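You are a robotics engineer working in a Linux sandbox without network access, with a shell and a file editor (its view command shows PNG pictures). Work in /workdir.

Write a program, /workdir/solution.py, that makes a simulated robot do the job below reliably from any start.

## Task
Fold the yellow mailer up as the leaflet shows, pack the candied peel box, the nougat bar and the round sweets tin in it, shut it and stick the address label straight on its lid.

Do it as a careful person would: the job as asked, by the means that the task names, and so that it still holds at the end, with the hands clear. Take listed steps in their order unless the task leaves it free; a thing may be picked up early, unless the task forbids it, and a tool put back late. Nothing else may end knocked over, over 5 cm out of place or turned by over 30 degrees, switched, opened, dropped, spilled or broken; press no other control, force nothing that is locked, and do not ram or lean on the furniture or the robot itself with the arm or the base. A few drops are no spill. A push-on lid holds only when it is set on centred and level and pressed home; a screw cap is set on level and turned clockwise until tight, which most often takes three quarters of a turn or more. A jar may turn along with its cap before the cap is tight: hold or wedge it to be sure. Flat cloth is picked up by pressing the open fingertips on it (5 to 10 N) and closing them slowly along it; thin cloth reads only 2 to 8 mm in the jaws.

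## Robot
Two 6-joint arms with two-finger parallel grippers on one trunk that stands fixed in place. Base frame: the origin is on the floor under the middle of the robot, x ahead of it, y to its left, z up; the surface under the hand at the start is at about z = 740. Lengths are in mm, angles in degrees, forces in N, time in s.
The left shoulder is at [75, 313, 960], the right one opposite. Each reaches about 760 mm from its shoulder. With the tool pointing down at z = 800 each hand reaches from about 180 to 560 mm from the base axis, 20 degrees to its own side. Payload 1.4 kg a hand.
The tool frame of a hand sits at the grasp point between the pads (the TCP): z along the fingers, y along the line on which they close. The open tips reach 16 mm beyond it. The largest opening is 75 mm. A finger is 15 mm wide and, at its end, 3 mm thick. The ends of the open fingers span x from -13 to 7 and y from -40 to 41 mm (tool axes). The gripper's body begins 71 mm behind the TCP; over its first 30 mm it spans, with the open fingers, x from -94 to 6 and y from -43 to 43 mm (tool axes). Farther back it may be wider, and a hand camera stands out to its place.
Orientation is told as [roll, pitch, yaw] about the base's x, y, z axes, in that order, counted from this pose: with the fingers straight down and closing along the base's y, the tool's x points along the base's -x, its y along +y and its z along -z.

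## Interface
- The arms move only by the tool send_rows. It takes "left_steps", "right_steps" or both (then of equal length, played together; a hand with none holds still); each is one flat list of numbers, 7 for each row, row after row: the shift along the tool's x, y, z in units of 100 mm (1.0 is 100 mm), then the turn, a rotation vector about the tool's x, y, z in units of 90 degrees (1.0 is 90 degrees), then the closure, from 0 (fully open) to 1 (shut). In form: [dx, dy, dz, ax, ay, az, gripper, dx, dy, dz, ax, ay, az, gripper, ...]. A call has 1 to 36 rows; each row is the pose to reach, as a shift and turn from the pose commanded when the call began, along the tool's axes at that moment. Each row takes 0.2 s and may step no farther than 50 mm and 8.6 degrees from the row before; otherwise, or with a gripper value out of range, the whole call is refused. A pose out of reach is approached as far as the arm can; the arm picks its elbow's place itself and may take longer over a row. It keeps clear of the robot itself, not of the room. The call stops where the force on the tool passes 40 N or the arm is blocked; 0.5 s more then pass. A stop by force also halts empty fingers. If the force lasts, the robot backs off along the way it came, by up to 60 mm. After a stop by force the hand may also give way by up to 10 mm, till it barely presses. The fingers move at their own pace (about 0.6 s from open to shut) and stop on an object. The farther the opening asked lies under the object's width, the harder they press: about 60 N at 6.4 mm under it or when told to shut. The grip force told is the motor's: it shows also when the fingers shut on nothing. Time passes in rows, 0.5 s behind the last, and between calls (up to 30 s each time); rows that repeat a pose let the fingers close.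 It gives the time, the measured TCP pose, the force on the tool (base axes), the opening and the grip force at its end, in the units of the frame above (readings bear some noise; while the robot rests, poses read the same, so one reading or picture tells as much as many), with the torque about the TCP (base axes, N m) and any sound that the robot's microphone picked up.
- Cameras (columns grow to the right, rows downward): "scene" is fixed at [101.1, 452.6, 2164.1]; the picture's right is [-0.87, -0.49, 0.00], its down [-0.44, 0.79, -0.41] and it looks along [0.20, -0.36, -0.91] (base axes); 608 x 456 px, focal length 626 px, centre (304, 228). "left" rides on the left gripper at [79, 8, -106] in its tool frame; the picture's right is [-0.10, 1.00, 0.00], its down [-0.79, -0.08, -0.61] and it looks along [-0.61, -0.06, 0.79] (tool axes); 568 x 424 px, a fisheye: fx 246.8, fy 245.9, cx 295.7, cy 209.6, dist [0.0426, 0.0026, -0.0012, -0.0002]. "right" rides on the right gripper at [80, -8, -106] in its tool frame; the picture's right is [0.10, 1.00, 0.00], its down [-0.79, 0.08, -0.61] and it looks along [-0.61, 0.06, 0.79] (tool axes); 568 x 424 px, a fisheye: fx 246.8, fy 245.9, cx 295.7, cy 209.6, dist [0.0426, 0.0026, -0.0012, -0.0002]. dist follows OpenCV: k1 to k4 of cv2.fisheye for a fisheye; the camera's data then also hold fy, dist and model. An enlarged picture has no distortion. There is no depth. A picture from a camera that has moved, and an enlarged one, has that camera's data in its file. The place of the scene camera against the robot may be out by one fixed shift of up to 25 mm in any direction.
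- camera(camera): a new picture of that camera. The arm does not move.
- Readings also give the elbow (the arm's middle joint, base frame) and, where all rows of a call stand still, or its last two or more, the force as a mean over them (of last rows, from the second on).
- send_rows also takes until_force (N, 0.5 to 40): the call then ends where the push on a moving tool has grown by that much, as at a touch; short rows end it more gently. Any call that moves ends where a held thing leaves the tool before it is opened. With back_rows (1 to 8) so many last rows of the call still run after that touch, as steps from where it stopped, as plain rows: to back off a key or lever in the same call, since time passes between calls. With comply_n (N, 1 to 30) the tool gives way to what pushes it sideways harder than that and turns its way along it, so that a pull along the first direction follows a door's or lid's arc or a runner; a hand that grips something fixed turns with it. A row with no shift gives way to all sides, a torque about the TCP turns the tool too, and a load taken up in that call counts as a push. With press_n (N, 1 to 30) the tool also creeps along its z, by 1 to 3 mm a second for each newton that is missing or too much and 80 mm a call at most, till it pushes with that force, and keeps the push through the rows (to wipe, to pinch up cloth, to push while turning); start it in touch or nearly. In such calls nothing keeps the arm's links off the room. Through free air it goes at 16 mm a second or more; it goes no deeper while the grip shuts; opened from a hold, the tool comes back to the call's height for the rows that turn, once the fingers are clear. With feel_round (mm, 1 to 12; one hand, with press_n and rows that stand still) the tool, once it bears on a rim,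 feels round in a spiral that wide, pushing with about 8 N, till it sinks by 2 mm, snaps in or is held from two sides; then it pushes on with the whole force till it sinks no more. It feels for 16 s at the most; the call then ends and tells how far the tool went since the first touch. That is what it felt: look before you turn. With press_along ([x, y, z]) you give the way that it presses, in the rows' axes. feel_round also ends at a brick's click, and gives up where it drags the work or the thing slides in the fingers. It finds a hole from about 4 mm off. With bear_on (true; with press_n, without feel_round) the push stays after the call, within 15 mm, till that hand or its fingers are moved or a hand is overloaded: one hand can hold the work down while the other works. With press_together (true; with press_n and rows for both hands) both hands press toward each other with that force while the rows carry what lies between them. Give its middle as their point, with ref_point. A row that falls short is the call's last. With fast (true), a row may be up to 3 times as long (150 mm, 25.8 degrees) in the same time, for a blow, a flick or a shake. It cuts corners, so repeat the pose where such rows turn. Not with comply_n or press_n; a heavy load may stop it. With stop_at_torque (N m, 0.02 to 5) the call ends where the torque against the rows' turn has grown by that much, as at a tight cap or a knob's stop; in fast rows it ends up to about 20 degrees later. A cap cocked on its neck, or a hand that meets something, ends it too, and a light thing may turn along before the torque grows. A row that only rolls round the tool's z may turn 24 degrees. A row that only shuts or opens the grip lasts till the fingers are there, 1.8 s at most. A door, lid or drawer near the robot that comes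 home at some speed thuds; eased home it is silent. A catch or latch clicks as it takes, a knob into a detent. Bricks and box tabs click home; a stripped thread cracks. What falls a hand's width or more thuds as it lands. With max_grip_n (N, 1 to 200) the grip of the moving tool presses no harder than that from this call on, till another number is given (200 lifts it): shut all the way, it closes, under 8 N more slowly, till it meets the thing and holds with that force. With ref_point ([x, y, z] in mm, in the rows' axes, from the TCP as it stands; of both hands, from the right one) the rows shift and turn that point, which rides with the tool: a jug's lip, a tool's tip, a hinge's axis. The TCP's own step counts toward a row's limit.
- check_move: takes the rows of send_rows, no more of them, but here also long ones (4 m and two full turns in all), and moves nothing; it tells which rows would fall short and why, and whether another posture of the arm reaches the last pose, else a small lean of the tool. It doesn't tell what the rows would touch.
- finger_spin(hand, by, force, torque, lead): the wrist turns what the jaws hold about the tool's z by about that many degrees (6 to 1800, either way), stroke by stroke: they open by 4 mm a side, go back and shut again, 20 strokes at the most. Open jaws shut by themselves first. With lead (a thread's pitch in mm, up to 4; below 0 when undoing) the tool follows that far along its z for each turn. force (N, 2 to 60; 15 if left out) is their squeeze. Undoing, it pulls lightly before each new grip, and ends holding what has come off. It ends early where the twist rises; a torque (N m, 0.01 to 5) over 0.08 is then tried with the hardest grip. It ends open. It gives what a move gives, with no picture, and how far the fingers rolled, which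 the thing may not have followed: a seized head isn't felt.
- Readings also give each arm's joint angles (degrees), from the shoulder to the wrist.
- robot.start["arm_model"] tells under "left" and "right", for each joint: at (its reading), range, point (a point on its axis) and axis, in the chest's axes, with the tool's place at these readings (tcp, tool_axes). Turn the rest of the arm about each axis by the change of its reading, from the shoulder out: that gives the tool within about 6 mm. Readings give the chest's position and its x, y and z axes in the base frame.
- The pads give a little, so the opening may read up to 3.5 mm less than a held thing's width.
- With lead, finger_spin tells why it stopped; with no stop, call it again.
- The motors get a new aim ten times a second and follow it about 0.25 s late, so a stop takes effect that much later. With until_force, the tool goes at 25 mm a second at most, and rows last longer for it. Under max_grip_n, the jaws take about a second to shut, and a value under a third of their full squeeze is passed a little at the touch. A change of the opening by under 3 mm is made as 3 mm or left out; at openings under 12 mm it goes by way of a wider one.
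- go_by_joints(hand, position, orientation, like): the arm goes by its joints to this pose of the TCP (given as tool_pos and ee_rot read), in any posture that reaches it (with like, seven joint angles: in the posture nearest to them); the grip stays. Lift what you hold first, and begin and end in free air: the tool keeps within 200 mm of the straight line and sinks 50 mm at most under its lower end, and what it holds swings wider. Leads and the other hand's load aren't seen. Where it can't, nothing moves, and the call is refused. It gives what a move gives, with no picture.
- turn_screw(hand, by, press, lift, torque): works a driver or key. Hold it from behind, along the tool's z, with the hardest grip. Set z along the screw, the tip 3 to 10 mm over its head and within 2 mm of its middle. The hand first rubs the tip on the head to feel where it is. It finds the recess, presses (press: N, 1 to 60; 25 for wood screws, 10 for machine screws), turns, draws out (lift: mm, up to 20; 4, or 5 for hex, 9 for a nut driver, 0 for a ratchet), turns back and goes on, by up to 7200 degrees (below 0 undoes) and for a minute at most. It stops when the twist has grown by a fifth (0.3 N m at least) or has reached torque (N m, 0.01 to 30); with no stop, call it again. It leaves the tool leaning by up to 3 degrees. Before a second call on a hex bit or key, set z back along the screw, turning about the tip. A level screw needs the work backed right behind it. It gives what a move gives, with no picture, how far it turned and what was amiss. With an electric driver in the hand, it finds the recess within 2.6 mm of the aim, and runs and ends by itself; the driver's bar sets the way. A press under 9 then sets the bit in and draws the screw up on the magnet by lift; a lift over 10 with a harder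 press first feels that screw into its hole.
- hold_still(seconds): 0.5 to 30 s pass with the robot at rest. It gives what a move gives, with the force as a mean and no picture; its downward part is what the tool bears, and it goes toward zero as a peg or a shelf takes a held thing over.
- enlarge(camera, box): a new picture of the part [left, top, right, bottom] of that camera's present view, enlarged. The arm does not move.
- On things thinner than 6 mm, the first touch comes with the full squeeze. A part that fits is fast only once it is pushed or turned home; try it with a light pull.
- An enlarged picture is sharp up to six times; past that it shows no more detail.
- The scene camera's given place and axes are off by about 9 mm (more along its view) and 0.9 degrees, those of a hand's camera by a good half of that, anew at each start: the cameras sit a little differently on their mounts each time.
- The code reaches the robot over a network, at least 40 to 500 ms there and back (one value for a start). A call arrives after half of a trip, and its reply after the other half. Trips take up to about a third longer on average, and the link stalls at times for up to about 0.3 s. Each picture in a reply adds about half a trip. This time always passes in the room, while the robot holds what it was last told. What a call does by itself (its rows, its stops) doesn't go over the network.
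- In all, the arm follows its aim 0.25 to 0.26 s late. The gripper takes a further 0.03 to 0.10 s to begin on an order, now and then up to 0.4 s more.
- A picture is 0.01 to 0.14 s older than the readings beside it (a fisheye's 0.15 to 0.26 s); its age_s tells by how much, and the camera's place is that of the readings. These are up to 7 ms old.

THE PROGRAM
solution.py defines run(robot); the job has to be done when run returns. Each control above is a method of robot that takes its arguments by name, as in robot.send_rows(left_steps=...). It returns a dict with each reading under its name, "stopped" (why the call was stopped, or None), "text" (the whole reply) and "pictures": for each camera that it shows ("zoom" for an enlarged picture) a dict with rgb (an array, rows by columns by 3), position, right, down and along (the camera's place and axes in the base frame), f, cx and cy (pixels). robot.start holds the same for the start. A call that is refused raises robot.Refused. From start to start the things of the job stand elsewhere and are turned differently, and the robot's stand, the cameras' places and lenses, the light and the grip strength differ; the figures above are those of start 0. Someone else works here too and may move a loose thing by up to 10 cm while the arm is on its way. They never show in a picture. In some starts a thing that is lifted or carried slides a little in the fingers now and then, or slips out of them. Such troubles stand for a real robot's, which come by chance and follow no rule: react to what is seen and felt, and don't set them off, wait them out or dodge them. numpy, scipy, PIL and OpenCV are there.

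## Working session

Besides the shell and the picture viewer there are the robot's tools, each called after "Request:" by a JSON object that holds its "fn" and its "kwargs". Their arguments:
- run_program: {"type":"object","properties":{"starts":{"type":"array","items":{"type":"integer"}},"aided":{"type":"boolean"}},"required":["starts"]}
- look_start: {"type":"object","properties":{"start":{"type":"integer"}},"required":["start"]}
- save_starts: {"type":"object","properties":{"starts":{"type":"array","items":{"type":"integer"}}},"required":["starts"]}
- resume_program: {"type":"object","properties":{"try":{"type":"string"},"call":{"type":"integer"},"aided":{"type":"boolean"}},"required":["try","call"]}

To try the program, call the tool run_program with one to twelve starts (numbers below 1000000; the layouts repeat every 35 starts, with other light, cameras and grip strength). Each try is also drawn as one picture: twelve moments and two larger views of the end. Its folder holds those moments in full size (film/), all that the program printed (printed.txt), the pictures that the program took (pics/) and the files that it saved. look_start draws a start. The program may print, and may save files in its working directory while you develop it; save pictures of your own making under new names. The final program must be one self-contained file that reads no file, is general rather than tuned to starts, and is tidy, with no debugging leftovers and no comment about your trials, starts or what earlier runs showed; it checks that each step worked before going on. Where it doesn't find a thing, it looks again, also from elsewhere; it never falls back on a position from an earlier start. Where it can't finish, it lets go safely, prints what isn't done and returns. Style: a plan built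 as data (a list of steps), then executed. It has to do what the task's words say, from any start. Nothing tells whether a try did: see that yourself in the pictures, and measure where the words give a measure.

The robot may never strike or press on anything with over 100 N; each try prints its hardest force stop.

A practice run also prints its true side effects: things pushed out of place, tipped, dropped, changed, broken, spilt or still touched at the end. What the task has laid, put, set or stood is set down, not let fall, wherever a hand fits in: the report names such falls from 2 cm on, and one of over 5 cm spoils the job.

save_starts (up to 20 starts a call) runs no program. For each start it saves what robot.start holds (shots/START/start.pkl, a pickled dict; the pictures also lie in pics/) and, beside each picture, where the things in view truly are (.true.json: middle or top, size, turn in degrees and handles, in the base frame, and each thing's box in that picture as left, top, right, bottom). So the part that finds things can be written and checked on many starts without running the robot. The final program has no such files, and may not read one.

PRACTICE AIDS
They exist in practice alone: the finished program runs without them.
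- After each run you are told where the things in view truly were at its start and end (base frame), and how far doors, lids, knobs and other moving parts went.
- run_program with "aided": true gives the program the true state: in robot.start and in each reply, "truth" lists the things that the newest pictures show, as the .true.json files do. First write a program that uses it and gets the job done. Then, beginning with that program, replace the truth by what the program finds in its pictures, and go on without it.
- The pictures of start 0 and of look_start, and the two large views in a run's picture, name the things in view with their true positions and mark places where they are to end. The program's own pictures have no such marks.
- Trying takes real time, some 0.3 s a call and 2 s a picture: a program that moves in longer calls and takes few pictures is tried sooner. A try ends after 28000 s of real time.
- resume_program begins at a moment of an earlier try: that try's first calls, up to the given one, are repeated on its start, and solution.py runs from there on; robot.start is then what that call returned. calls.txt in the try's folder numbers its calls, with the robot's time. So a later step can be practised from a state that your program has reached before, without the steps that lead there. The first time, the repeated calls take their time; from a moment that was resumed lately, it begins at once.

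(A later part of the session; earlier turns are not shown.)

```bash
cd /workdir && sed -n 1,520p final.py
```

```text
"""Fold the yellow mailer, pack the three goods, shut the lid and stick the address label on it.

The job is the list PLAN at the end of this file. Each step tells whether it worked, and is tried again if not.
Places on the mailer are told in its own frame, from the middle of its base: u to the right, v away from the robot
and z up. `side` is 1 for the right hand or half, and -1 for the left. Lengths are in mm, angles in degrees and
forces in N. The mailer's panels are F and B (front and back wall), lid and tuck, and after l or r for their side:
fe and be (front and back ear), O, T and I (a side wall's outer part, top and inner part) and W (the lid's wing).
"""
import re
from collections import namedtuple
from contextlib import suppress

import cv2
import numpy as np
from scipy.optimize import least_squares
from scipy.spatial.transform import Rotation as Rot


# ---- Geometry and the arms' kinematics ----

DOWN = np.diag([-1., 1., -1.])
SIDE = {'left': -1, 'right': 1}
LIMITS = np.array([[-148, 173], [-88, 118], [2, 175], [-88, 88], [2, 178], [-118, 118]], float)


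def rot(axis, degrees):
    axis = np.asarray(axis, float)
    return Rot.from_rotvec(axis / np.linalg.norm(axis) * degrees, degrees=True).as_matrix()


def rpy2R(rpy):
    return Rot.from_euler('xyz', rpy, degrees=True).as_matrix() @ DOWN


def rigid(R=np.eye(3), p=(0, 0, 0)):
    T = np.eye(4)
    T[:3, :3], T[:3, 3] = R, p
    return T


def twist(x):
    """Rigid motion from a shift (mm) and a rotation vector (degrees)."""
    return rigid(Rot.from_rotvec(np.radians(x[3:6])).as_matrix(), x[:3])


def untwist(T):
    return np.r_[T[:3, 3], Rot.from_matrix(T[:3, :3]).as_rotvec(degrees=True)]


def apply(T, X):
    return np.asarray(X, float) @ T[:3, :3].T + T[:3, 3]


inv = np.linalg.inv


def arm_frames(hand, q):
    """Points and axes of the six joints, and the tool's pose, in the base frame."""
    s = SIDE[hand]
    points = np.array([[60, 0, 0], [80, 0, 0], [80, 0, 264], [20, 0, 509], [20, 0, 583], [20, 0, 583.]])
    points += [0, -300 * s, 960]
    axes = np.array([[0, 0, s], [0, 1, 0], [0, 1, 0], [0, 1, 0], [s, 0, 0], [0, 1, 0.]])
    T, P, A = np.eye(4), [], []
    for p, a, angle in zip(points, axes, np.radians(q)):
        P.append(apply(T, p))
        A.append(T[:3, :3] @ a)
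        R = cv2.Rodrigues(a * angle)[0]
        T = T @ rigid(R, p - R @ p)
    tool = rigid(np.array([[1, 0, 0], [0, 0, s], [0, -s, 0.]]), [64, -133.7 * s, 1543])
    return np.array(P), np.array(A), T @ tool


def arm_joints(hand, T):
    """Joint angles of the elbow-up posture for a tool pose, or None where the arm is too short."""
    s = SIDE[hand]
    wrist = apply(T, [-44, 0, -166.3]) - [60, -300 * s, 960]
    heading = np.arctan2(wrist[1], wrist[0])
    out, across = np.array([np.cos(heading), np.sin(heading), 0]), np.array([-np.sin(heading), np.cos(heading), 0])
    z = T[:3, 2]
    pitch = np.arctan2(z @ out, z[2])
    if pitch < -0.5:
        pitch += 2 * np.pi
    q5 = np.arccos(np.clip(s * (z @ across), -1, 1))
    r, h = wrist @ out - 20 - 74 * np.sin(pitch), wrist[2] - 74 * np.cos(pitch)
    upper, fore, crank = 264., np.hypot(245, 60), np.arctan2(60, 245)
    c = (r * r + h * h - upper ** 2 - fore ** 2) / (2 * upper * fore)
    if abs(c) > 1:
        return None
    bend = np.arccos(c)
    q2 = np.arctan2(r, h) - np.arctan2(fore * np.sin(bend), upper + fore * np.cos(bend))
    q3 = bend + crank
    q = np.degrees([s * heading, q2, q3, pitch - q2 - q3, q5, 0])
    R = arm_frames(hand, q)[2][:3, :3].T @ T[:3, :3]
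    q[5] = s * np.degrees(np.arctan2(R[1, 0], R[0, 0]))
    return q


# ---- Pictures, and the flat blank in them ----

TABLE = 740.        # height of the table's top
CARD = 2.7          # thickness of the card


class View:
    """A picture with its camera; `pose` takes camera axes (right, down, along) to the base frame."""

    def __init__(self, picture):
        self.rgb = picture['rgb']
        R = Rot.from_matrix(np.array([picture['right'], picture['down'], picture['along']]).T).as_matrix()
        self.told = rigid(R, picture['position'])
        self.pose = self.told.copy()
        self.f = np.array([picture['f'], picture.get('fy', picture['f'])])
        self.centre = np.array([picture['cx'], picture['cy']]) - 0.5
        self.dist = picture.get('dist')
        smooth = cv2.GaussianBlur(self.rgb.astype(np.float32), (0, 0), 0.7)
        r, g, b = smooth[..., 0], smooth[..., 1], smooth[..., 2]
        self.bright = np.maximum(r, g)
        self.yellow = (g - b) / (r + g + b + 30) * 3

    def project(self, X, pose=None):
        pose = self.pose if pose is None else pose
        c = (np.asarray(X, float) - pose[:3, 3]) @ pose[:3, :3]
        if self.dist is None:
            return c[..., :2] / c[..., 2:] * self.f + self.centre
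        r = np.hypot(c[..., 0], c[..., 1]) + 1e-9
        t = np.minimum(np.arctan2(r, c[..., 2]), 1.6)
        k = self.dist
        d = t * (1 + t ** 2 * (k[0] + t ** 2 * (k[1] + t ** 2 * (k[2] + t ** 2 * k[3]))))
        return c[..., :2] * (d / r)[..., None] * self.f + self.centre

    def sample(self, image, px):
        px = np.asarray(px, np.float32)
        flat = px.reshape(px.shape[0], -1, 2)
        out = cv2.remap(image, flat[..., 0], flat[..., 1], cv2.INTER_LINEAR)
        return out.reshape(px.shape[:-1] + image.shape[2:])


# The right half of the flat blank's outline, in u and v.
HALF = [(0, -115.5), (7.5, -118.5), (11, -126.3), (84.9, -126.3),
        (84.9, -124.5), (109.5, -122.5), (134.4, -108.5), (134.4, -60.5),
        (130.5, -56.5), (86, -56.5), (86, -54.5), (93, -54.8),
        (161.3, -54.8), (161.3, -51), (237.9, -48), (237.9, 48), (161.3, 51),
        (161.3, 54.8), (93, 54.8), (86, 54.5), (86, 56.5), (130.5, 56.5),
        (134.4, 60.5), (134.4, 108.5), (109.5, 122.8), (84.9, 124.5), (84.9, 126.8),
        (76.6, 126.8), (76.6, 129), (88, 130.5), (99, 135), (110, 142),
        (125, 156), (140, 173), (140, 201.5), (76.6, 223.5), (76.6, 229.6),
        (71.8, 229.6), (71.8, 274), (70, 284), (65.5, 290.5), (58, 294.8), (49, 296), (0, 296)]
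OUTLINE = np.array(HALF + [(-u, v) for u, v in HALF[-2:0:-1]])
BLANK = np.c_[OUTLINE, np.zeros(len(OUTLINE))]


def edge_samples(polygon, step=5., shortest=10.):
    """Points along a counter-clockwise polygon's longer sides, with their outward normals."""
    points, normals = [], []
    for a, b in zip(polygon, np.roll(polygon, -1, 0)):
        length = np.linalg.norm(b - a)
        if length >= shortest:
            d = (b - a) / length
            for t in np.linspace(3, length - 3, int(length / step)):
                points.append(a + t * d)
                normals.append([d[1], -d[0]])
    return np.array(points), np.array(normals)


def blank_samples():
    p, n = edge_samples(OUTLINE)
    slit = (np.abs(np.abs(p[:, 1]) - 55.5) < 3) & (np.abs(p[:, 0]) < 138)
    tab = (np.abs(p[:, 0]) > 237) & (np.abs(np.abs(p[:, 1]) - 28) < 13)
    keep = ~slit & ~tab
    return np.c_[p[keep], np.full(keep.sum(), CARD)], np.c_[n[keep], np.zeros(keep.sum())]


def find_edges(view, pose, X, N, reach):
    """Where yellow ends near each model point: pixels, image normals and which were found."""
    px = view.project(X, pose)
    along = view.project(X + np.cross([0, 0, 1.], N), pose) - px
    n = np.c_[along[:, 1], -along[:, 0]]
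    n /= np.linalg.norm(n, axis=1, keepdims=True) + 1e-9
    n *= np.sign(np.sum(n * (view.project(X + N, pose) - px), 1, keepdims=True))
    ts = np.arange(-reach - 3, reach + 3.01, 0.5)
    line = px[:, None] + ts[None, :, None] * n[:, None]
    y, v = view.sample(view.yellow, line), view.sample(view.bright, line)
    drop = (y[:, 4:-8] - y[:, 8:-4]) * (np.minimum(v[:, :-12], v[:, 12:]) > 0.45 * v[:, :-12].clip(90))
    k = np.argmax(drop, 1).clip(1, drop.shape[1] - 2)
    i = np.arange(len(k))
    a, b, c = drop[i, k - 1], drop[i, k], drop[i, k + 1]
    t = ts[k + 6] + 0.5 * np.clip((a - c) / (2 * np.minimum(a - 2 * b + c, -1e-6)), -1, 1)
    return px + t[:, None] * n, n, (b > 0.1) & (b >= np.maximum(a, c))


def fit_camera(view, T, reaches=(20, 10, 5, 3, 2)):
    """Camera pose that lays the flat blank at T over its picture."""
    X, N = blank_samples()
    X, N = apply(T, X), N @ T[:3, :3].T
    pose = view.pose
    for reach in reaches:
        px, n, ok = find_edges(view, pose, X, N, reach)

        def errors(x):
            return np.r_[np.sum((view.project(X[ok], pose @ twist(x)) - px[ok]) * n[ok], 1), x * 0.003]
        fit = least_squares(errors, np.zeros(6), loss='cauchy', f_scale=reach / 5, x_scale=[1, 1, 1, .2, .2, .2])
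        pose = pose @ twist(fit.x)
    return pose, fit.fun[:-6], ok


def flat_pose(x, y, yaw, z=TABLE):
    return rigid(rot([0, 0, 1], yaw), [x, y, z])


def top_view(view, image, T, half, step):
    """The picture as seen from straight above on the plane z = 0 of T; rows run along v, columns along u."""
    uu, vv = np.meshgrid(np.arange(-half[0], half[0] + 1e-6, step), np.arange(-half[1], half[1] + 1e-6, step))
    return view.sample(image, view.project(apply(T, np.stack([uu, vv, 0 * uu], -1))))


def find_blank(view):
    """Pose of the flat blank, by its outline."""
    step, half, size = 5., 650, 330
    field = top_view(view, view.yellow * (view.bright > 60), flat_pose(400, 0, 0, TABLE + CARD), (half, half), step)
    field = np.clip(field, np.percentile(field[field > 0], 60), None).astype(np.float32)
    best = (-1, None)
    for yaw in range(0, 360, 3):
        shape = np.zeros((int(2 * size / step) + 1,) * 2, np.float32)
        corners = (OUTLINE @ rot([0, 0, 1], yaw)[:2, :2].T + size) / step
        cv2.fillPoly(shape, [np.round(corners * 16).astype(np.int32)], 1, shift=4)
        rim = cv2.dilate(shape, np.ones((11, 11))) - shape
        score = cv2.matchTemplate(field, shape / shape.sum() - rim / rim.sum(), cv2.TM_CCORR)
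        _, top, _, (i, j) = cv2.minMaxLoc(score)
        if top > best[0]:
            best = (top, flat_pose(400 - half + size + i * step, -half + size + j * step, yaw))
    return best[1]


def fingertips(view, tool, width):
    """The two fingertips in a hand camera's picture: model points (tool axes) and their pixels."""
    tips = np.array([[6, s * (width / 2 + 1), 16] for s in (-1, 1)])
    guess = view.project(apply(tool, tips))
    up = np.array([guess[1, 1] - guess[0, 1], guess[0, 0] - guess[1, 0]])
    up /= np.linalg.norm(up)
    dark = (view.bright < 0.42 * np.percentile(view.bright, 75)).astype(np.uint8)
    core = cv2.morphologyEx(dark, cv2.MORPH_OPEN, np.ones((7, 7)))
    labels = cv2.connectedComponents(core)[1]
    found = []
    for tip in tips:
        i, j = np.round(view.project(apply(tool, tip + [-8, 0, -22]))).astype(int)
        near = labels[max(j - 40, 0):j + 40, max(i - 60, 0):i + 60]
        if not near.any():
            return None
        finger = (labels == np.bincount(near[near > 0]).argmax()).astype(np.uint8)
        pts = np.argwhere(cv2.dilate(finger, np.ones((5, 5))) & dark)[:, ::-1].astype(float)
        height = pts @ up
        end = pts[height > height.max() - 3].mean(0)
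        found.append(end + up * (height.max() - end @ up))
    found = np.array(found)
    return (tips, found) if np.abs(found - guess).max() < 70 else None


# ---- Moving the soft arms, and calibrating them ----

HANDS = ('left', 'right')
STIFFNESS = np.radians([80, 80, 80, 10, 10, 10.])      # N m a degree
FRICTION = np.array([0.3, 1.0, 0.65, 0.75, 0.6, 0.55])    # degrees by which each joint trails its order
OPEN = 75.

# A waypoint: where to be, how to push there, and the jaws' opening.
Way = namedtuple('Way', 'pose force gap', defaults=((0, 0, 0), None))


class Trouble(Exception):
    """A step that can't be carried on."""


def gravity(hand, q):
    """Torque (N m) that the arm's own weight puts on each joint."""
    P, A, T = arm_frames(hand, q)
    masses = [(1.4, (P[1] + P[2]) / 2, 1), (1.0, (P[2] + P[3]) / 2, 2), (0.4, (P[3] + P[4]) / 2, 3), (0.35, P[4], 4),
              (0.65, apply(T, [-35, 0, -95]), 5)]
    lever = lambda c, j: (c - P[j])[0] * A[j, 1] - (c - P[j])[1] * A[j, 0]
    return np.array([sum(9.81e-3 * m * lever(c, j) for m, c, k in masses if k >= j) for j in range(6)])


def between(A, B, t):
    d = untwist(inv(A) @ B)
    return A @ twist(d * t)


def distance(A, B):
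    d = untwist(inv(A) @ B)
    return np.linalg.norm(d[:3]), np.linalg.norm(d[3:])


TIP = np.array([0, 0, 16.])
# Balls round a hand's camera, wrist and body: x, y and z in the tool's axes, and the radius.
BULK = np.array([(87, 0, -117, 26), (-44, 0, -166, 55), (-44, 0, -110, 32),
                 *[(x, y, -64, 10) for x in (-90, 0) for y in (-55, 55)]])
DECK = np.array([(40, 0, 872), (120, 410, 22)])       # the robot's deck: its middle and half its size
MIDDLE = np.array([(x, y, TABLE) for x in range(240, 600, 40) for y in range(-200, 240, 40)])      # of the table


def hand_balls(gap):
    """Balls that stand for a hand with this opening, all but its fingertips."""
    edges = [(x, side * (gap + thick) / 2, z, thick / 2) for side in (-1, 1)
             for x, z, thick in ((2, -12, 8), (-31, -12, 8), (-1, -32, 15), (-52, -34, 15),
                                 (-5, -52, 25), (-45, -56, 25), (-85, -58, 25))]
    return np.vstack([BULK, edges])


def clearance(T, gap, frame, low, high):
    """How far a hand at this pose keeps from a block with these corners in that frame."""
    balls = hand_balls(gap)
    at = apply(inv(frame) @ T, balls[:, :3])
    return float(np.min(np.linalg.norm(np.maximum(np.maximum(low - at, at - high), 0), axis=1) - balls[:, 3]))


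class Arm:
    """One arm: what it reads, where its tool truly is, and what it was last told."""

    def __init__(self, hand, reply):
        self.hand = hand
        self.offset, self.flex, self.play = np.zeros(6), np.array([0, .1, .1, .8, .8, 0]), 0.25
        self.told_mount = self.mount = np.eye(4)       # the camera's pose on the tool as it is told, and its error
        self.heading = np.zeros(6)
        self.slack, self.q = 0., None
        self.read(reply)
        self.force, self.gap, self.point = np.zeros(3), OPEN, TIP
        self.restart()

    def read(self, reply):
        self.reading = rigid(rpy2R(reply[self.hand + '_ee_rot']), reply[self.hand + '_tool_pos'])
        self.width = reply[self.hand + '_grip_width']
        q = np.delete(reply[self.hand + '_joint angles'], 2)
        fine = arm_joints(self.hand, self.reading)
        q = fine if fine is not None and np.abs(fine - q).max() < 0.3 else q
        if self.q is not None:
            self.slack = float(np.clip(self.slack + (q[0] - self.q[0]) / 0.25, -1, 1))
        self.q = q

    def restart(self):
        """After a call that was cut short, the motors aim at where the arm stands."""
        self.force, self.heading = np.zeros(3), np.zeros(6)
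        self.told, self.goal = self.reading.copy(), self.pose
        self.ordered = self.aimed = self.q.copy()

    def error(self, q, slack):
        """True joint angles less the read ones, in free air."""
        return self.offset + self.flex * gravity(self.hand, q) - np.eye(6)[0] * self.play * slack

    def torque(self, q, force):
        """What each joint has to give (N m) for this push of the tool."""
        P, A, T = arm_frames(self.hand, q)
        return np.sum(np.cross(apply(T, self.point) - P, force) * A, 1) * 1e-3

    @property
    def softness(self):
        """How far the tool gives to a push, in mm a newton."""
        levers = np.array([self.torque(self.q, way) for way in np.eye(3)])
        return np.radians(levers * (1 / STIFFNESS + self.flex)) @ levers.T * 1e3

    @property
    def lag(self):
        return apply(self.goal, self.point) - apply(self.pose, self.point)

    @property
    def pose(self):
        true = self.q + self.error(self.q, self.slack) - self.flex * self.torque(self.q, self.force)
        return arm_frames(self.hand, true)[2]

    @property
    def tip(self):
        return apply(self.pose, TIP)

    @property
    def parked(self):
        return distance(self.goal, park_pose(self.hand))[0] < 15

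    def margin(self, T):
        """What is left at a true pose to the nearest joint limit (degrees) or to the robot's deck (mm)."""
        q = arm_joints(self.hand, T)
        if q is None:
            return -99.
        parts = np.vstack([apply(T, BULK[:, :3]), arm_frames(self.hand, q)[0][3]])
        deck = np.linalg.norm(np.maximum(np.abs(parts - DECK[0]) - DECK[1], 0), axis=1) - np.r_[BULK[:, 3], 45]
        q = q - self.offset
        return float(min(*(np.minimum(q - LIMITS[:, 0], LIMITS[:, 1] - q) - [0, 0, 16, 0, 0, 0]), *deck))

    def orders(self, ways):
        """Poses to tell the motors, so that the tool passes these true poses and pushes with these forces."""
        out, at, heading, slack = [], self.aimed if np.linalg.norm(self.force) > 5 else self.q, self.heading, self.slack
        for T, force, _ in ways:
            true = arm_joints(self.hand, T)
            if true is None:
                raise Trouble(f'the {self.hand} arm is too short for its path')
            q = true - self.error(true, slack)
            if abs(q[0] - at[0]) > 0.3:
                slack = np.sign(q[0] - at[0])
                q = true - self.error(true, slack)
            torque = self.torque(true, force)
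            q = q + self.flex * torque
            moved = np.abs(q - at) > 0.12
            heading = np.where(moved, np.sign(q - at), heading)
            at = np.where(moved, q, at)
            order = np.clip(q + heading * FRICTION + torque / STIFFNESS, LIMITS[:, 0] + 4, LIMITS[:, 1] - 4)
            out.append(arm_frames(self.hand, order)[2])
        self.heading, self.aimed, self.ordered = heading, q, order
        return out


class Rig:
    """Both arms and the cameras."""

    def __init__(self, robot):
        self.robot, self.reply = robot, robot.start
        self.arm = {h: Arm(h, robot.start) for h in HANDS}
        self.scene = View(robot.start['pictures']['scene'])
        self.swing = {h: min((0, 25, 50, 75), key=lambda a: hiding(h, swung(h, a), self.scene.pose[:3, 3]) + a / 4000)
                      for h in HANDS}
        self.clicks, self.why = 0, ''
        self.missed = set()                                     # the goods that the hand has missed or lost
        self.mailer = self.split = None                         # what is known of the mailer, and of its colour
        self.box = None                                         # the frame in which the hands work: mostly the mailer's
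        self.left = self.right = self.near = self.far = None    # the room for folding

    def take(self, reply):
        self.reply = reply
        self.clicks += sum(line.count('click') for line in reply['text'].splitlines() if line.startswith('heard'))
        for arm in self.arm.values():
            arm.read(reply)

    def wait(self, seconds):
        self.take(self.robot.hold_still(seconds=seconds))

    def move(self, speed=150., settle=0, options=None, again=8, **paths):
        """Take the tools through waypoints (one, or a list): each a true pose, or a Way."""
        dense = {}
        for h, path in paths.items():
            arm = self.arm[h]
            ways = [Way(arm.goal, arm.force, arm.gap)]
            for way in path if isinstance(path, list) else [path]:
                way = way if isinstance(way, Way) else Way(way)
                ways.append(Way(way.pose, np.array(way.force, float), ways[-1].gap if way.gap is None else way.gap))
            if ways[1].gap > arm.width > arm.gap:
                ways[0] = ways[0]._replace(gap=arm.width)
            costs = [max(d / speed, a / min(speed / 3, 32),
                         np.linalg.norm(p.force - q.force) / 20, abs(p.gap - q.gap) / 100) / 0.2
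                     for p, q in zip(ways, ways[1:]) for d, a in [distance(p.pose, q.pose)]]
            dense[h] = (ways, np.r_[0, np.cumsum(np.maximum(costs, 1e-6))])
        count = max(int(np.ceil(marks[-1] - 1e-3)) for _, marks in dense.values()) or 1
        rows = {}
        for h, (ways, marks) in dense.items():
            rows[h] = []
            for t in np.interp(np.linspace(0, marks[-1], count + 1)[1:], marks, np.arange(len(ways))):
                k = min(int(t), len(ways) - 2)
                p, q, t = ways[k], ways[k + 1], t - k
                force, gap = p.force + t * (q.force - p.force), p.gap + t * (q.gap - p.gap)
                rows[h].append(Way(between(p.pose, q.pose, t), force, q.gap if gap < 12 else gap))
        rest = self.play(rows, settle, options or {})
        if rest and again > 0:
            blocked = 'passed its limit' in self.why
            self.move(min(speed, 100) / 2 if blocked else speed, settle, options, 0 if blocked else again - 1, **rest)
        elif rest:
            raise Trouble('a hand met something in its way')

    def play(self, rows, settle, options):
        """Send the rows; where a stop on force cuts them short, tell which are left."""
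        told = {h: self.arm[h].orders(ways) for h, ways in rows.items()}
        last, steps = {h: self.arm[h].told for h in rows}, []
        for k in range(len(next(iter(rows.values())))):
            n = max(int(max(d / 48, a / 8.3)) + 1 for d, a in (distance(last[h], told[h][k]) for h in rows))
            steps += [{h: (between(last[h], told[h][k], (i + 1) / n), rows[h][k].gap, k) for h in rows}
                      for i in range(n)]
            last = {h: told[h][k] for h in rows}
        steps += [steps[-1]] * settle
        for h, ways in rows.items():
            self.arm[h].goal, self.arm[h].force, self.arm[h].gap = ways[-1]
        while steps:
            part = steps[:36]
            self.take(self.robot.send_rows(**options, **{
                h + '_steps': [float(x) for step in part
                               for x in (*untwist(inv(self.arm[h].told) @ step[h][0]) / [100, 100, 100, 90, 90, 90],
                                         np.clip(1 - step[h][1] / OPEN, 0, 1))] for h in rows}))
            short = [h for h in HANDS if self.reply['stopped'] or f'{h} hand out of reach' in self.reply['text']]
            miss = re.search(r'out of reach.*?row (\d+).*?short by ([\d.]+) mm', self.reply['text'])
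            if miss and float(miss[2]) < 15 and not self.reply['stopped']:
                part, short = part[:int(miss[1])], []
            steps = steps[len(part):]
            for h in rows:
                self.arm[h].told = part[-1][h][0]
            holding = {h: Way(a.goal, a.force) for h, a in self.arm.items()
                       if h in short and h not in rows and a.force.any()}
            for h in short:
                self.arm[h].restart()
            why = self.reply['stopped'] or ''
            row = re.search(r'row (\d+).*(passed its limit|left the tool)', why)
            if holding:
                self.move(30, **holding)
            self.why = why
            if short:
                return row and {h: rows[h][part[max(int(row[1]) - 2, 0)][h][2]:] for h in rows}

    def trim(self, hand, gain=1.):
        """In free air and at rest: learn what the motors were truly told from where the arm has got to."""
        arm = self.arm[hand]
        arm.told = arm_frames(hand, arm.ordered + gain * (arm.q - arm.aimed))[2]

    def reach(self, speed=150., within=1.5, options=None, **paths):
        """Move through free air, and correct till the fingertips are there."""
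        self.move(speed, 2, options, **paths)
        paths = {h: self.arm[h].goal for h in paths}
        for _ in range(3):
            misses = {h: np.linalg.norm(self.arm[h].tip - apply(T, TIP)) for h, T in paths.items()}
            if max(misses.values()) > max(within, 25):
                raise Trouble('a hand met something in its way')
            for h in paths:
                self.trim(h)
            paths = {h: T for h, T in paths.items() if misses[h] > within
                     or distance(self.arm[h].pose, T)[1] > max(within, 1.5)}
            if not paths:
                return
            self.move(speed, 1, **paths)
```

```bash
cd /workdir && sed -n 520,1080p final.py
```

```text
    def route(self, hand, *poses):
        """Poses on the way through these ones, with the joints turning evenly between them."""
        joints = [arm_joints(hand, T) for T in (self.arm[hand].goal, *poses)]
        if any(q is None for q in joints):
            raise Trouble(f'the {hand} arm is too short for its path')
        return [arm_frames(hand, a + (b - a) * t)[2]
                for a, b in zip(joints, joints[1:]) for t in np.linspace(0, 1, 9)[1:]]

    def look(self, camera, box=None):
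        """A new picture, with the camera where it truly is. A parked arm that is in the scene camera's way swings aside
        for it."""
        aside = [h for h in HANDS if camera == 'scene' and self.swing[h] and self.arm[h].parked]
        if aside:
            self.move(250, 2, **{h: self.route(h, swung(h, self.swing[h])) for h in aside})
        if box is None:
            view = View(self.robot.camera(camera=camera)['pictures'][camera])
        else:
            view = View(self.robot.enlarge(camera=camera, box=[int(x) for x in box])['pictures']['zoom'])
        if aside:
            self.move(250, **{h: self.route(h, park_pose(h)) for h in aside})
        if camera == 'scene':
            view.pose = self.scene.pose.copy()
        else:
            arm = self.arm[camera]
            view.pose = arm.pose @ arm.told_mount @ arm.mount
        return view

    def zoom(self, points, margin=10):
        """The scene camera's picture of the part where these points lie."""
        px = self.scene.project(points)
        height, width = self.scene.rgb.shape[:2]
        low, high = (np.clip(px.min(0) - margin, 0, [width - 40, height - 40]),
                     np.clip(px.max(0) + margin, 40, [width, height]))
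        return self.look('scene', [*low, *high])


def tool_pose(tip, along, straight):
    """Tool pose with the fingertips' middle at `tip`, the fingers `along`, and their straight edge (the camera's side)
    toward `straight`."""
    z = np.asarray(along, float) / np.linalg.norm(along)
    x = np.asarray(straight, float) - z * (np.asarray(straight, float) @ z)
    x /= np.linalg.norm(x)
    return rigid(np.array([x, np.cross(z, x), z]).T, np.asarray(tip, float) - 16 * z)


def park_pose(hand):
    return tool_pose([230, -470 * SIDE[hand], 960], [0, 0, -1], [-1, 0, 0])


def swung(hand, angle, reach=0., lean=0.):
    """The parking pose, turned outward round the shoulder."""
    shoulder = np.array([60, -300 * SIDE[hand], 0])
    T = hand_pose(apply(park_pose(hand), TIP) + [reach, 0, 20] - shoulder, [-1, 0, 0], -lean)
    return rigid(rot([0, 0, 1], -SIDE[hand] * angle), shoulder) @ T


def hiding(hand, T, eye, points=MIDDLE):
    """The share of these points that an arm with its tool at T hides from an eye."""
    joints = np.vstack([arm_frames(hand, arm_joints(hand, T))[0], T[:3, 3]])
    links = np.vstack([np.linspace(a, b, 6) for a, b in zip(joints, joints[1:])])
    balls, radii = np.vstack([links, apply(T, BULK[:, :3])]) - eye, np.r_[np.full(len(links), 42), BULK[:, 3]]
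    rays = (points - eye) / np.linalg.norm(points - eye, axis=1, keepdims=True)
    return np.mean(np.any(np.linalg.norm(np.cross(rays[:, None], balls), axis=2) < radii, axis=1))


def survey_poses(arm, blank):
    """Poses from which a hand's camera sees the flat blank, with the joints well spread."""
    s, poses = SIDE[arm.hand], [park_pose(arm.hand)]
    out = blank[:3, 3] - [60, -300 * s, TABLE]
    out /= np.linalg.norm(out)
    across = np.cross([0, 0, s], out)
    for ahead, aside, height, lean, tilt, spin in [
            (-70, -60, 150, 0, 0, -40), (-110, 10, 90, 35, -20, -10), (-20, -70, 80, 25, 30, 50),
            (20, 0, 110, 10, 0, 0), (40, 60, 90, 40, 15, 30), (-40, 80, 100, 15, -25, -45),
            (-60, 20, 70, 50, 20, -20), (-30, -30, 130, 0, -10, 80)]:
        R = rot(out, -s * tilt) @ rot(np.cross(out, [0, 0, 1]), lean) @ rot([0, 0, s], spin)
        tip = blank[:3, 3] + ahead * out + aside * across + [0, 0, height]
        nearer = (tool_pose(tip - back * out, R @ [0, 0, -1], R @ -out) for back in (0, 30, 60))
        poses += [T for T in nearer if min(arm.margin(between(poses[-1], T, t)) for t in (0.25, 0.5, 0.75, 1)) > 8][:1]
    return poses[1:]


def calibrate(rig, blank, sights, tips):
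    """Fit both arms' errors, the hand cameras' mounts and the blank's pose to what the cameras saw."""
    loads = [gravity(h, q) for h, q, _, _ in sights]
    usual = np.r_[np.zeros(6), [.1, .1, .8, .8], .25, np.zeros(6)]
    spread = np.r_[np.full(6, 2.), [.08, .15, .6, .6], .1, [4, 4, 10, .7, .7, .7]]

    def unpack(x):
        for h, part in zip(HANDS, x[3:].reshape(2, -1)):
            arm, p = rig.arm[h], usual + spread * part
            arm.offset, arm.flex, arm.play, arm.mount = p[:6], np.r_[0, p[6:10], 0], p[10], twist(p[11:])
        return blank @ twist([x[0] * 20, x[1] * 20, 0, 0, 0, x[2] * 1.5])

    def misfits(x):
        T, out = unpack(x), []
        for (h, q, slack, camera), load in zip(sights, loads):
            arm = rig.arm[h]
            model = arm_frames(h, q + arm.offset + arm.flex * load - np.eye(6)[0] * arm.play * slack)[2]
            out.append(untwist(inv(model) @ T @ camera @ inv(arm.told_mount @ arm.mount)))
        return np.array(out)

    def errors(x):
        out = [np.ravel(misfits(x) / [1.2, 1.2, 1.2, .3, .3, .3]), x]
        for h, view, points, px in tips:
            arm = rig.arm[h]
            out.append(np.ravel(view.project(points, arm.told_mount @ arm.mount) - px) / 1.)
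        return np.concatenate(out)

    x = least_squares(errors, np.zeros(3 + 2 * len(usual)), loss='soft_l1', f_scale=2., max_nfev=12).x
    return unpack(x), np.linalg.norm(misfits(x)[:, :3], axis=1)


def survey(rig):
    """Find the flat blank, and use it as a target to calibrate the arms and the cameras; tells whether it lay still and
    was seen well."""
    rig.reach(220, 30, **{h: park_pose(h) for h in HANDS})
    view = rig.look('scene')
    blank = find_blank(view)
    rig.scene.pose = fit_camera(view, blank, (8, 4, 2))[0]
    view = rig.zoom(apply(blank, BLANK))
    rig.scene.pose, _, met = fit_camera(view, blank, (6, 3, 2))
    sights, tips = [], []
    for h in HANDS:
        arm, closeups = rig.arm[h], []
        for T in survey_poses(arm, blank):
            rig.move(220, 4, **{h: T})
            raw = View(rig.robot.camera(camera=h)['pictures'][h])
            arm.told_mount = inv(arm.reading) @ raw.told
            pose, misfit, seen = fit_camera(raw, blank, (40, 25, 12, 6, 3, 2))
            if seen.sum() > 70 and np.median(np.abs(misfit)) < 0.7:
                sights.append((h, arm.q.copy(), arm.slack, inv(blank) @ pose))
            if len(closeups) < 3:
                closeups.append(View(rig.robot.enlarge(camera=h, box=[206, 130, 386, 260])['pictures']['zoom']))
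        close = closeups[0]
        close.pose, close.bright = arm.told_mount, np.max([c.bright for c in closeups], 0)
        found = fingertips(close, np.eye(4), arm.width)
        if found:
            tips.append((h, close, *found))
        rig.trim(h)
        rig.move(220, **{h: [rigid(p=[0, 0, 40]) @ between(arm.goal, park_pose(h), 0.4), park_pose(h)]})
    view = rig.zoom(apply(blank, BLANK))
    pose, _, still = fit_camera(view, blank, (6, 3, 2))
    shift = np.abs(view.project(apply(blank, BLANK), pose) - view.project(apply(blank, BLANK))).max()
    if shift > 3 or still.sum() < 0.7 * met.sum() or min(sum(s[0] == h for s in sights) for h in HANDS) < 3:
        return False
    placed, misfit = calibrate(rig, blank, sights, tips)
    if misfit.max() > 12:
        placed, misfit = calibrate(rig, blank, [sight for sight, off in zip(sights, misfit) if off < 12], tips)
    rig.scene.pose = placed @ inv(blank) @ rig.scene.pose
    for arm in rig.arm.values():
        arm.goal = arm.pose
    rig.box = placed
    return True


def hand_pose(tip, straight, u=0., v=0., point=TIP):
    """Tool pose with its `point` at `tip` and its body leaning by these angles toward +u and +v."""
    T = tool_pose(tip, [-np.tan(np.radians(u)), -np.tan(np.radians(v)), -1], straight)
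    return T @ rigid(p=TIP - np.asarray(point))


def aim(tip, side, lean, azimuth=0., roll=0., point=TIP):
    """Tool pose with its `point` at `tip`, leaning toward that side (1: +u) and from there by `azimuth` toward +v; its
    camera is toward the robot, and `roll` turns the camera up."""
    R = rot([0, 0, side], azimuth) @ rot([0, side, 0], lean) @ rot([0, 0, -side], roll)
    return tool_pose(tip, R @ [0, 0, -1], R @ [0, -1, 0]) @ rigid(p=TIP - np.asarray(point))


# ---- Seeing the mailer as it is folded ----

def rectangle(u0, u1, v0, v1):
    return np.array([(u0, v0), (u1, v0), (u1, v1), (u0, v1)], float)


def panel_table():
    """Each panel's parent, a point on its crease, the crease's axis and its outline, all as the blank lies flat."""
    ear = np.array([(84.9, 56.5), (130.5, 56.5), (134.4, 60.5), (134.4, 108.5), (109.5, 122.8), (84.9, 124.5)])
    wing = np.array([(76.6, 129), (88, 130.5), (99, 135), (110, 142),
                     (125, 156), (140, 173), (140, 201.5), (76.6, 223.5)])
    tuck = np.array([(-71.8, 229.6), (71.8, 229.6), (71.8, 274), (69, 286), (61, 293.5),
                     (49, 296), (-49, 296), (-61, 293.5), (-69, 286), (-71.8, 274)])
    front = np.array([(-84.9, -126.3), (-11, -126.3), (0, -115.5), (11, -126.3), (84.9, -126.3),
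                      (84.9, -54), (-84.9, -54)])
    inner = np.array([(168.2, -51), (238, -48), (238, 48), (168.2, 51)])
    table = {'base': (None, (0, 54), (-1, 0, 0), rectangle(-88.3, 88.3, -54, 54)),
             'F': ('base', (0, -54), (-1, 0, 0), front),
             'B': ('base', (0, 54), (1, 0, 0), rectangle(-84.9, 84.9, 54, 127)),
             'lid': ('B', (0, 127), (1, 0, 0), rectangle(-76.6, 76.6, 127, 229.6)),
             'tuck': ('lid', (0, 229.6), (1, 0, 0), tuck)}
    for s, n in ((1, 'r'), (-1, 'l')):
        for name, parent, u, outline in [('fe', 'F', 84.9, ear * [1, -1]),
                                         ('be', 'B', 84.9, ear),
                                         ('W', 'lid', 76.6, wing),
                                         ('O', 'base', 88.3, rectangle(88.3, 161.3, -54.8, 54.8)),
                                         ('T', n + 'O', 161.3, rectangle(161.3, 168.2, -51, 51)),
                                         ('I', n + 'T', 168.2, inner)]:
            table[n + name] = (parent, (s * u, 0), (0, -s, 0), outline * [s, 1])
    return table


PANELS = panel_table()


def panel_frames(angles):
    """For each panel, the motion that takes it from the flat blank to its folded place."""
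    frames = {None: np.eye(4)}
    for name, (parent, point, axis, _) in PANELS.items():
        R = cv2.Rodrigues(np.radians(angles.get(name, 0.)) * np.array(axis, float))[0]
        point = np.array([*point, CARD / 2])
        frames[name] = frames[parent] @ rigid(R, point - R @ point)
    return frames


def rim_samples():
    out = {}
    for name, (_, _, _, outline) in PANELS.items():
        if cv2.contourArea(outline.astype(np.float32), True) < 0:
            outline = outline[::-1]
        p, n = edge_samples(outline, 5., 6.5) if name[1:] != 'T' else (np.zeros((0, 2)),) * 2
        keep = ~((np.abs(p[:, 0]) > 237) & (np.abs(np.abs(p[:, 1]) - 28) < 13))
        out[name] = np.c_[p, np.zeros(len(p))][keep], np.c_[-n[:, 1], n[:, 0], np.zeros(len(p))][keep]
    return out


RIMS = rim_samples()


class Mailer:
    """Where the mailer stands and how far each crease is folded: x, y, yaw and an angle for each panel."""

    def __init__(self, pose):
        self.state = {}
        self.pose = pose

    @property
    def pose(self):
        return flat_pose(self.state['x'], self.state['y'], self.state['yaw'])

    @pose.setter
    def pose(self, T):
        self.state.update(x=T[0, 3], y=T[1, 3], yaw=untwist(T)[5])

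    @staticmethod
    def frames(state):
        pose = flat_pose(state['x'], state['y'], state['yaw'])
        return {name: pose @ T for name, T in panel_frames(state).items() if name}

    def faces(self, state, eye):
        """Each panel's frame, on that face of the card which is turned toward the eye."""
        return {name: T @ rigid(p=[0, 0, 0.3 + (CARD - 0.6) * (T[:3, 2] @ (eye - T[:3, 3]) > 0)])
                for name, T in self.frames(state).items()}

    def corners(self, state, eye=(0, 0, 2000)):
        return [apply(T, np.c_[PANELS[name][3], np.zeros(len(PANELS[name][3]))])
                for name, T in self.faces(state, eye).items()]

    def silhouette(self, view, state, scale=1.):
        corners = self.corners(state, view.pose[:3, 3])
        px = np.round(((view.project(np.vstack(corners)) + 0.5) * scale - 0.5) * 16).astype(np.int32)
        mask = np.zeros((np.array(view.bright.shape) * scale).astype(int), np.uint8)
        for outline in np.split(px, np.cumsum([len(c) for c in corners])[:-1]):
            cv2.fillPoly(mask, [outline], 1, shift=4)
        return mask

    def rim(self, state, eye):
        frames = self.faces(state, eye)
        return (np.vstack([apply(frames[name], p) for name, (p, _) in RIMS.items()]),
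                np.vstack([d @ frames[name][:3, :3].T for name, (_, d) in RIMS.items()]))

    def search(self, view, votes, spans, rounds=2):
        """Try each free value in turn over its span, for the silhouette that covers the yellow best."""
        small = cv2.resize(votes, None, fx=0.5, fy=0.5, interpolation=cv2.INTER_AREA)
        start = dict(self.state)
        for k in range(rounds):
            for name, span in spans.items():
                values = self.state.get(name, 0.) + np.linspace(-span, span, 13) / (1 + 2 * k)
                scores = [np.sum(small[:m.shape[0], :m.shape[1]] * m) - 6 * ((x - start.get(name, 0.)) / span) ** 2
                          for x in values
                          for m in [self.silhouette(view, {**self.state, name: x}, 0.5)]]
                self.state[name] = values[np.argmax(scores)]

    def refine(self, view, votes, spans, reaches=(8, 4, 2)):
        """Lay the silhouette's rim on the yellow's edges."""
        names, start, eye = list(spans), dict(self.state), view.pose[:3, 3]
        usual, spread = np.array([start.get(n, 0.) for n in names]), np.array([spans[n] for n in names], float)
        for reach in reaches:
            X, D = self.rim(self.state, eye)
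            px = view.project(X)
            along = view.project(X + D) - px
            n = np.c_[along[:, 1], -along[:, 0]] / (np.linalg.norm(along, axis=1, keepdims=True) + 1e-9)
            mask = self.silhouette(view, self.state).astype(np.float32)
            cover = view.sample(mask, px[:, None] + np.array([-7, -3, 3, 7])[None, :, None] * n[:, None])
            side = cover[:, :2].mean(1) - cover[:, 2:].mean(1)
            n *= np.sign(side)[:, None]
            ts = np.arange(-reach - 3, reach + 3.01, 0.5)
            line = px[:, None] + ts[None, :, None] * n[:, None]
            y, known = view.sample(view.yellow, line), view.sample(votes, line) != 0
            drop = y[:, 4:-8] - y[:, 8:-4]
            k = np.argmax(drop, 1).clip(1, drop.shape[1] - 2)
            a, b, c = (drop[np.arange(len(k)), k + i] for i in (-1, 0, 1))
            peak = ts[k + 6] + 0.5 * np.clip((a - c) / (2 * np.minimum(a - 2 * b + c, -1e-6)), -1, 1)
            edge = px + peak[:, None] * n
            ok = (np.abs(side) > 0.9) & known[:, 0] & known[:, -1] & (b > 0.12) & (b >= np.maximum(a, c))

            def errors(x):
                at = view.project(self.rim({**start, **dict(zip(names, usual + spread * x))}, eye)[0][ok])
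                return np.r_[np.sum((at - edge[ok]) * n[ok], 1), x * 0.7]
            now = (np.array([self.state.get(n, 0.) for n in names]) - usual) / spread
            fit = least_squares(lambda x: errors(x.clip(-1.4, 1.4)), now.clip(-1.3, 1.3),
                                loss='cauchy', f_scale=reach / 3, max_nfev=5)
            self.state.update(zip(names, usual + spread * fit.x.clip(-1.4, 1.4)))


def bridge_flutes(view, near):
    """Paint over the card's cut edges where there is card on both sides of them."""
    size = int(2.6 * view.f[0] / np.linalg.norm(near - view.pose[:3, 3])) * 2 + 3
    view.yellow = cv2.morphologyEx(cv2.GaussianBlur(view.yellow, (0, 0), 0.6), cv2.MORPH_CLOSE,
                                   cv2.getStructuringElement(cv2.MORPH_ELLIPSE, (size, size)))


def yellow_votes(view, split):
    """For each pixel: 1 where the card is, -1 where the table is, 0 for what may hide the card (dark, white or
    grey)."""
    smooth = cv2.GaussianBlur(view.rgb.astype(np.float32), (0, 0), 1.2)
    total = smooth.sum(2) + 30
    warm = (smooth[..., 0] - smooth[..., 2]) / total
    return np.where(view.yellow > split[0], 1,
                    np.where((warm > split[1]) & (view.bright > split[2]), -1, 0)).astype(np.float32)


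def surroundings(mask):
    return cv2.dilate(mask, np.ones((31, 31))) > cv2.dilate(mask, np.ones((9, 9)))


def colour_split(view, mailer):
    """Limits between the card, the table and the robot, from a picture in which the mailer's place is known."""
    mask = mailer.silhouette(view, mailer.state)
    inside = cv2.erode(mask, np.ones((7, 7))) > 0
    around = surroundings(mask)
    r, g, b = np.median(view.rgb[around].astype(float), 0)
    return ((np.median(view.yellow[inside]) + np.median(view.yellow[around])) / 2,
            0.62 * (r - b) / (r + g + b + 30), 0.35 * r)


def locate(rig, reach, spans):
    """Look for the mailer within `reach` of where it was; tells how well its silhouette and the yellow overlap, and how
    much of it shows."""
    box = rig.mailer
    view = rig.zoom(np.vstack(box.corners(box.state)), 6 + 0.45 * reach)
    bridge_flutes(view, box.pose[:3, 3])
    votes = yellow_votes(view, rig.split)
    spans = {'x': reach, 'y': reach, 'yaw': 5 + reach / 4.5, **spans}
    box.search(view, votes, spans)
    box.refine(view, votes, spans)
    inside = box.silhouette(view, box.state) > 0
    patches = cv2.connectedComponents((votes > 0).astype(np.uint8))[1]
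    card = np.isin(patches, patches[inside & (votes > 0)])
    return np.sum(inside & card) / np.maximum([np.sum(inside & (votes < 0) | card), inside.sum()], 1)


def line_kernel(view, width):
    size = int(width * view.f[0] / (view.pose[2, 3] - TABLE)) * 2 + 3
    return np.ones((size, size))


def thin_lines(view, width):
    """How strongly each pixel belongs to a line on the yellow that is no wider than this."""
    return cv2.morphologyEx(view.yellow, cv2.MORPH_BLACKHAT, line_kernel(view, width))


def ear_is_in(view, split, state, ear):
    """Whether the cut top edge of an ear shows where it lies when folded in, rather than where it sticks out."""
    wall, _, _, outline = PANELS[ear]
    edge = np.vstack([np.linspace(outline[5], outline[4], 9)[2:], np.linspace(outline[4], outline[3], 9)[1:]])
    edge = np.c_[edge, np.full(len(edge), CARD / 2)]
    on_card = cv2.dilate(np.uint8(view.yellow > split[0]), line_kernel(view, 2.6))
    lines = np.minimum(cv2.GaussianBlur(thin_lines(view, 2.6) * on_card, (0, 0), 1.2), 0.3)
    shifts = np.array([[(x, y, 0)] for x in (-2, 0, 2) for y in (-2, 0, 2)])

    def shows(lean, angle):
        points = apply(Mailer.frames({**state, wall: lean, ear: angle})[ear], edge)
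        return view.sample(lines, view.project(points + shifts)).mean(1).max()
    out, folded = (max(shows(lean, angle) for angle in angles for lean in range(52, 95, 3))
                   for angles in (range(-8, 41, 4), range(64, 121, 4)))
    return out < max(0.75 * folded, 0.06)


def table_edge(view, mailer):
    """How far from the robot the table begins: at the straight edge, short of the flat mailer, beyond which it is
    brighter and has the wood's hue."""
    xs, ys = mailer.state['x'] + np.arange(-226, -70, 2), np.arange(-340, 341, 8)
    wood = np.median(view.yellow[surroundings(mailer.silhouette(view, mailer.state))])
    green, edges = np.log(view.rgb[..., 1].astype(np.float32) + 10), []
    for slant in np.linspace(-0.06, 0.06, 7):
        px = view.project([[(x + slant * y, mailer.state['y'] + y, TABLE) for y in ys] for x in xs])
        light, wooden = view.sample(green, px), view.sample(view.yellow, px) > wood - 0.08
        edges += [(np.median(light[k:k + 6].mean(0) - light[k - 6:k].mean(0)) * wooden[k + 2:k + 10].mean() ** 2, xs[k])
                  for k in range(6, len(xs) - 9)]
    return max(edges)[1]


# ---- Seeing the goods and the label ----

def circle(u, v, radius):
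    turns = np.linspace(0, 2 * np.pi, 24, endpoint=False)
    return np.c_[u + radius * np.cos(turns), v + radius * np.sin(turns)]


# How a thing looks from above: patches of colour, each painted over those before it. The first is its surroundings, the
# second its outline. `top` is its height over the table, `depth` that of its sides.
Thing = namedtuple('Thing', 'name top depth patches')
BOARD_COLOUR, TABLE_COLOUR, CARD_COLOUR = (200, 170, 130), (172, 126, 82), (195, 148, 22)
NOUGAT = Thing('nougat bar', 26, 17, [
    (BOARD_COLOUR, rectangle(-59, 59, -26, 26)), ((228, 215, 198), rectangle(-50, 50, -17, 17)),
    ((55, 130, 50), rectangle(-50, -34.7, -17, 17)), ((228, 215, 105), circle(-42.3, 0, 5.5)),
    ((190, 160, 142), rectangle(-22.5, 38, -1.3, 10)), ((195, 183, 165), rectangle(-12, 27, -12, -6))])
PEEL = Thing('candied peel box', 26, 17, [
    (BOARD_COLOUR, rectangle(-47, 47, -34, 34)), ((52, 122, 62), rectangle(-38, 38, -25, 25)),
    ((110, 160, 90), rectangle(-33, -10, -8, 11)), ((228, 195, 45), circle(-17.4, -3.5, 7.5)),
    ((135, 172, 135), rectangle(-5, 34, 0, 10)), ((100, 152, 105), rectangle(2, 27, -10, -5))])
TIN = Thing('round sweets tin', 26, 17, [
    (BOARD_COLOUR, circle(0, 0, 35.5)), ((190, 36, 34), circle(0, 0, 26.5)),
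    ((228, 205, 105), circle(0, 5.7, 11.4)), ((212, 125, 118), rectangle(-15, 15, -16.7, -10.5))])
LABEL = Thing('address label', 75, 0, [
    ((66, 68, 76), rectangle(-54, 54, -5, 92)), ((232, 228, 228), rectangle(-30, 30, -40, 40)),
    ((215, 150, 150), rectangle(-24, 24, 25.5, 34)), ((195, 190, 190), rectangle(-25, 22, -6, 7)),
    ((150, 147, 147), rectangle(-20.5, 20.5, -34, -15.5))])


def lying_on(thing, colour):
    outline = thing.patches[1][1]
    return thing._replace(patches=[(colour, outline * (1 + 5 / np.abs(outline).max(0))), *thing.patches[1:]])


def fallen(thing):
    """How else a thing may look after it has slipped out of the hand: on the table, face up or face down."""
    ground, outline, *prints = thing.patches
    return [thing._replace(top=thing.depth + 2, patches=[(TABLE_COLOUR, ground[1]), outline, *shown])
            for shown in (prints, [])]


def tones(rgb):
    """Colours as ratios, which light and a camera's cast only shift."""
    r, g, b = np.moveaxis(np.log(np.asarray(rgb, np.float32) + 20), -1, 0)
    return np.stack([r - g, b - g, 0.6 * g], -1)


def portrait(thing, step, turn=0., eye=(0, 0, 1)):
    """The thing's top as a picture, and which of its pixels count: not those in which an eye over there sees its
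    sides."""
    size = int(max(np.linalg.norm(outline, axis=1).max() for _, outline in thing.patches) / step) + 1
    outline = thing.patches[1][1]
    foot = outline + thing.depth * np.array(eye[:2]) / eye[2]
    sides = cv2.convexHull(np.vstack([outline, foot]).astype(np.float32))[:, 0]
    picture = np.full((6 * size + 3, 6 * size + 3, 3), thing.patches[0][0], np.float32)
    counts = np.zeros(picture.shape[:2], np.float32)
    for k, (colour, patch) in enumerate([thing.patches[0], (thing.patches[1][0], sides), *thing.patches[1:]]):
        corners = [np.round((patch @ rot([0, 0, 1], turn)[:2, :2].T * 3 / step + 3 * size + 1) * 16).astype(np.int32)]
        cv2.fillPoly(counts, corners, float(k != 1), shift=4)
        cv2.fillPoly(picture, corners, colour, shift=4)
    picture, counts = (cv2.resize(x, None, fx=1 / 3, fy=1 / 3, interpolation=cv2.INTER_AREA) for x in (picture, counts))
    return tones(cv2.GaussianBlur(picture, (0, 0), 0.7)), counts


def spot(view, thing, middle, half, turns, step=3.):
    """Where round `middle` the picture looks most like the thing."""
    plane = flat_pose(*middle, 0, TABLE + thing.top)
    field, best = tones(top_view(view, blurred(view, plane[:3, 3], 0.5 * step), plane, (half, half), step)), (-np.inf,)
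    for turn in turns:
        model, counts = portrait(thing, step, turn, (view.pose[:3, 3] - plane[:3, 3]) @ rot([0, 0, 1], turn))
        counts /= counts.sum()
        model -= np.tensordot(counts, model, 2)
        shared = sum(cv2.filter2D(field[..., c], -1, counts * model[..., c]) for c in range(3))
        spread = cv2.filter2D(np.sum(field ** 2, 2), -1, counts) - np.sum(cv2.filter2D(field, -1, counts) ** 2, 2)
        _, score, _, at = cv2.minMaxLoc(2 * shared / (spread + np.sum(counts[..., None] * model ** 2)))
        best = max(best, (score, *(np.array(at) * step - half), turn))
    return plane @ flat_pose(*best[1:], 0)


def blurred(view, at, width):
    pixels = width * view.f[0] / np.linalg.norm(at - view.pose[:3, 3])
    return cv2.GaussianBlur(view.rgb.astype(np.float32), (0, 0), max(pixels, 0.4))


def fit_thing(view, thing, pose, rise=0.):
    """Lay the thing's portrait on the picture, starting from this pose; its height may change by about `rise`. Gives
    the pose of its top and the likeness, which is 1 at best."""
    for step in (3., 1.2):
        model, counts = portrait(thing, step, 0, apply(inv(pose), view.pose[:3, 3]))
        points = np.c_[(np.argwhere(counts > 0.5)[:, ::-1] - len(counts) // 2) * step,
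                       np.zeros(np.sum(counts > 0.5))][None]
        model, field = model[counts > 0.5] - model[counts > 0.5].mean(0), tones(blurred(view, pose[:3, 3], 0.6 * step))

        def placed(x):
            return pose @ twist([10 * x[0], 10 * x[1], rise * x[2], 0, 0, 10 * x[3]])

        def colours(x):
            seen = view.sample(field, view.project(apply(placed(x), points)))[0]
            return seen - seen.mean(0)
        x = np.zeros(4)
        for _ in range(7):
            seen = colours(x)
            slopes = np.array([np.ravel(colours(x + d) - colours(x - d)) / 0.2 for d in 0.1 * np.eye(4)]
                              + [np.ravel(model * c) for c in np.eye(3)])
            damping = 5e-5 * len(seen) * np.diag([1, 1, 1, 1, 1e-3, 1e-3, 1e-3])
            x -= np.clip(np.linalg.solve(slopes @ slopes.T + damping, slopes @ seen.ravel())[:4], -0.4, 0.4)
        pose, seen = placed(x), colours(x)
    return pose, 2 * np.sum(seen * model) / (np.sum(seen ** 2) + np.sum(model ** 2))


def recognise(view, looks, middle, half, turns=range(0, 360, 6), rise=0.):
    """The pose and likeness of that one of a thing's looks which is best seen round `middle`."""
    fits = [fit_thing(view, thing, spot(view, thing, middle, half, turns), rise) for thing in looks]
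    return max(fits, key=lambda fit: fit[1])


def fit_outline(view, image, T, outline, spread, reaches=(8, 4, 2)):
    """Move a flat outline from pose T onto the edges of a patch that is bright in `image`; `spread` tells how far each
    of the six ways may go. Gives the pose and the share of the outline that was met."""
    p, n = edge_samples(outline, 2.5, 0.)
    X, N, spread, x = np.c_[p, 0 * p[:, 0]], np.c_[n, 0 * n[:, 0]], np.array(spread, float), np.zeros(6)
    for reach in reaches:
        pose, ts = T @ twist(x * spread), np.arange(-reach - 1.5, reach + 1.51, 0.25)
        values = view.sample(image, view.project(apply(pose, X[:, None] + ts[None, :, None] * N[:, None])))
        drop = values[:, 3:-9] - values[:, 9:-3]
        k = np.argmax(drop, 1).clip(1, drop.shape[1] - 2)
        a, b, c = (drop[np.arange(len(k)), k + i] for i in (-1, 0, 1))
        t = ts[k + 6] + 0.125 * np.clip((a - c) / np.minimum(a - 2 * b + c, -1e-6), -2, 2)
        ok = (b > 0.35 * np.percentile(b, 80)) & (b >= np.maximum(a, c))
        edge = view.project(apply(pose, X + t[:, None] * N))[ok]
        along = (view.project(apply(pose, X + np.cross([0, 0, 1], N))) - view.project(apply(pose, X)))[ok]
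        across = along[:, ::-1] * [1, -1] / np.sum(along ** 2, 1, keepdims=True)

        def errors(x):
            return np.r_[np.sum((view.project(apply(T @ twist(x * spread), X[ok])) - edge) * across, 1), x * 0.5]
        fit = least_squares(errors, x, loss='cauchy', f_scale=reach / 4, max_nfev=8)
        x = fit.x
    return T @ twist(x * spread), np.sum(np.abs(fit.fun[:-6]) < 0.8) / len(X)


def whiteness(view, at):
    """How white each pixel is, with print of a few millimetres painted over."""
    size = int(2.5 * view.f[0] / np.linalg.norm(at - view.pose[:3, 3])) * 2 + 3
    white = cv2.GaussianBlur(view.rgb.astype(np.float32), (0, 0), 0.7).min(2)
    return cv2.morphologyEx(white, cv2.MORPH_CLOSE, cv2.getStructuringElement(cv2.MORPH_ELLIPSE, (size, size)))


# ---- Folding the tray ----

HAND = {1: 'right', -1: 'left'}
UP = np.array([0, 0, 1.])


def see(rig, **guesses):
    """Look at the mailer. For each crease that has moved, give the angle that it should have, and how far off that may
    be."""
    state = rig.mailer.state
    angles = {name: state.get(name, 0) if angle is None else angle for name, (angle, _) in guesses.items()}
    for lost in (False, True, True):
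```

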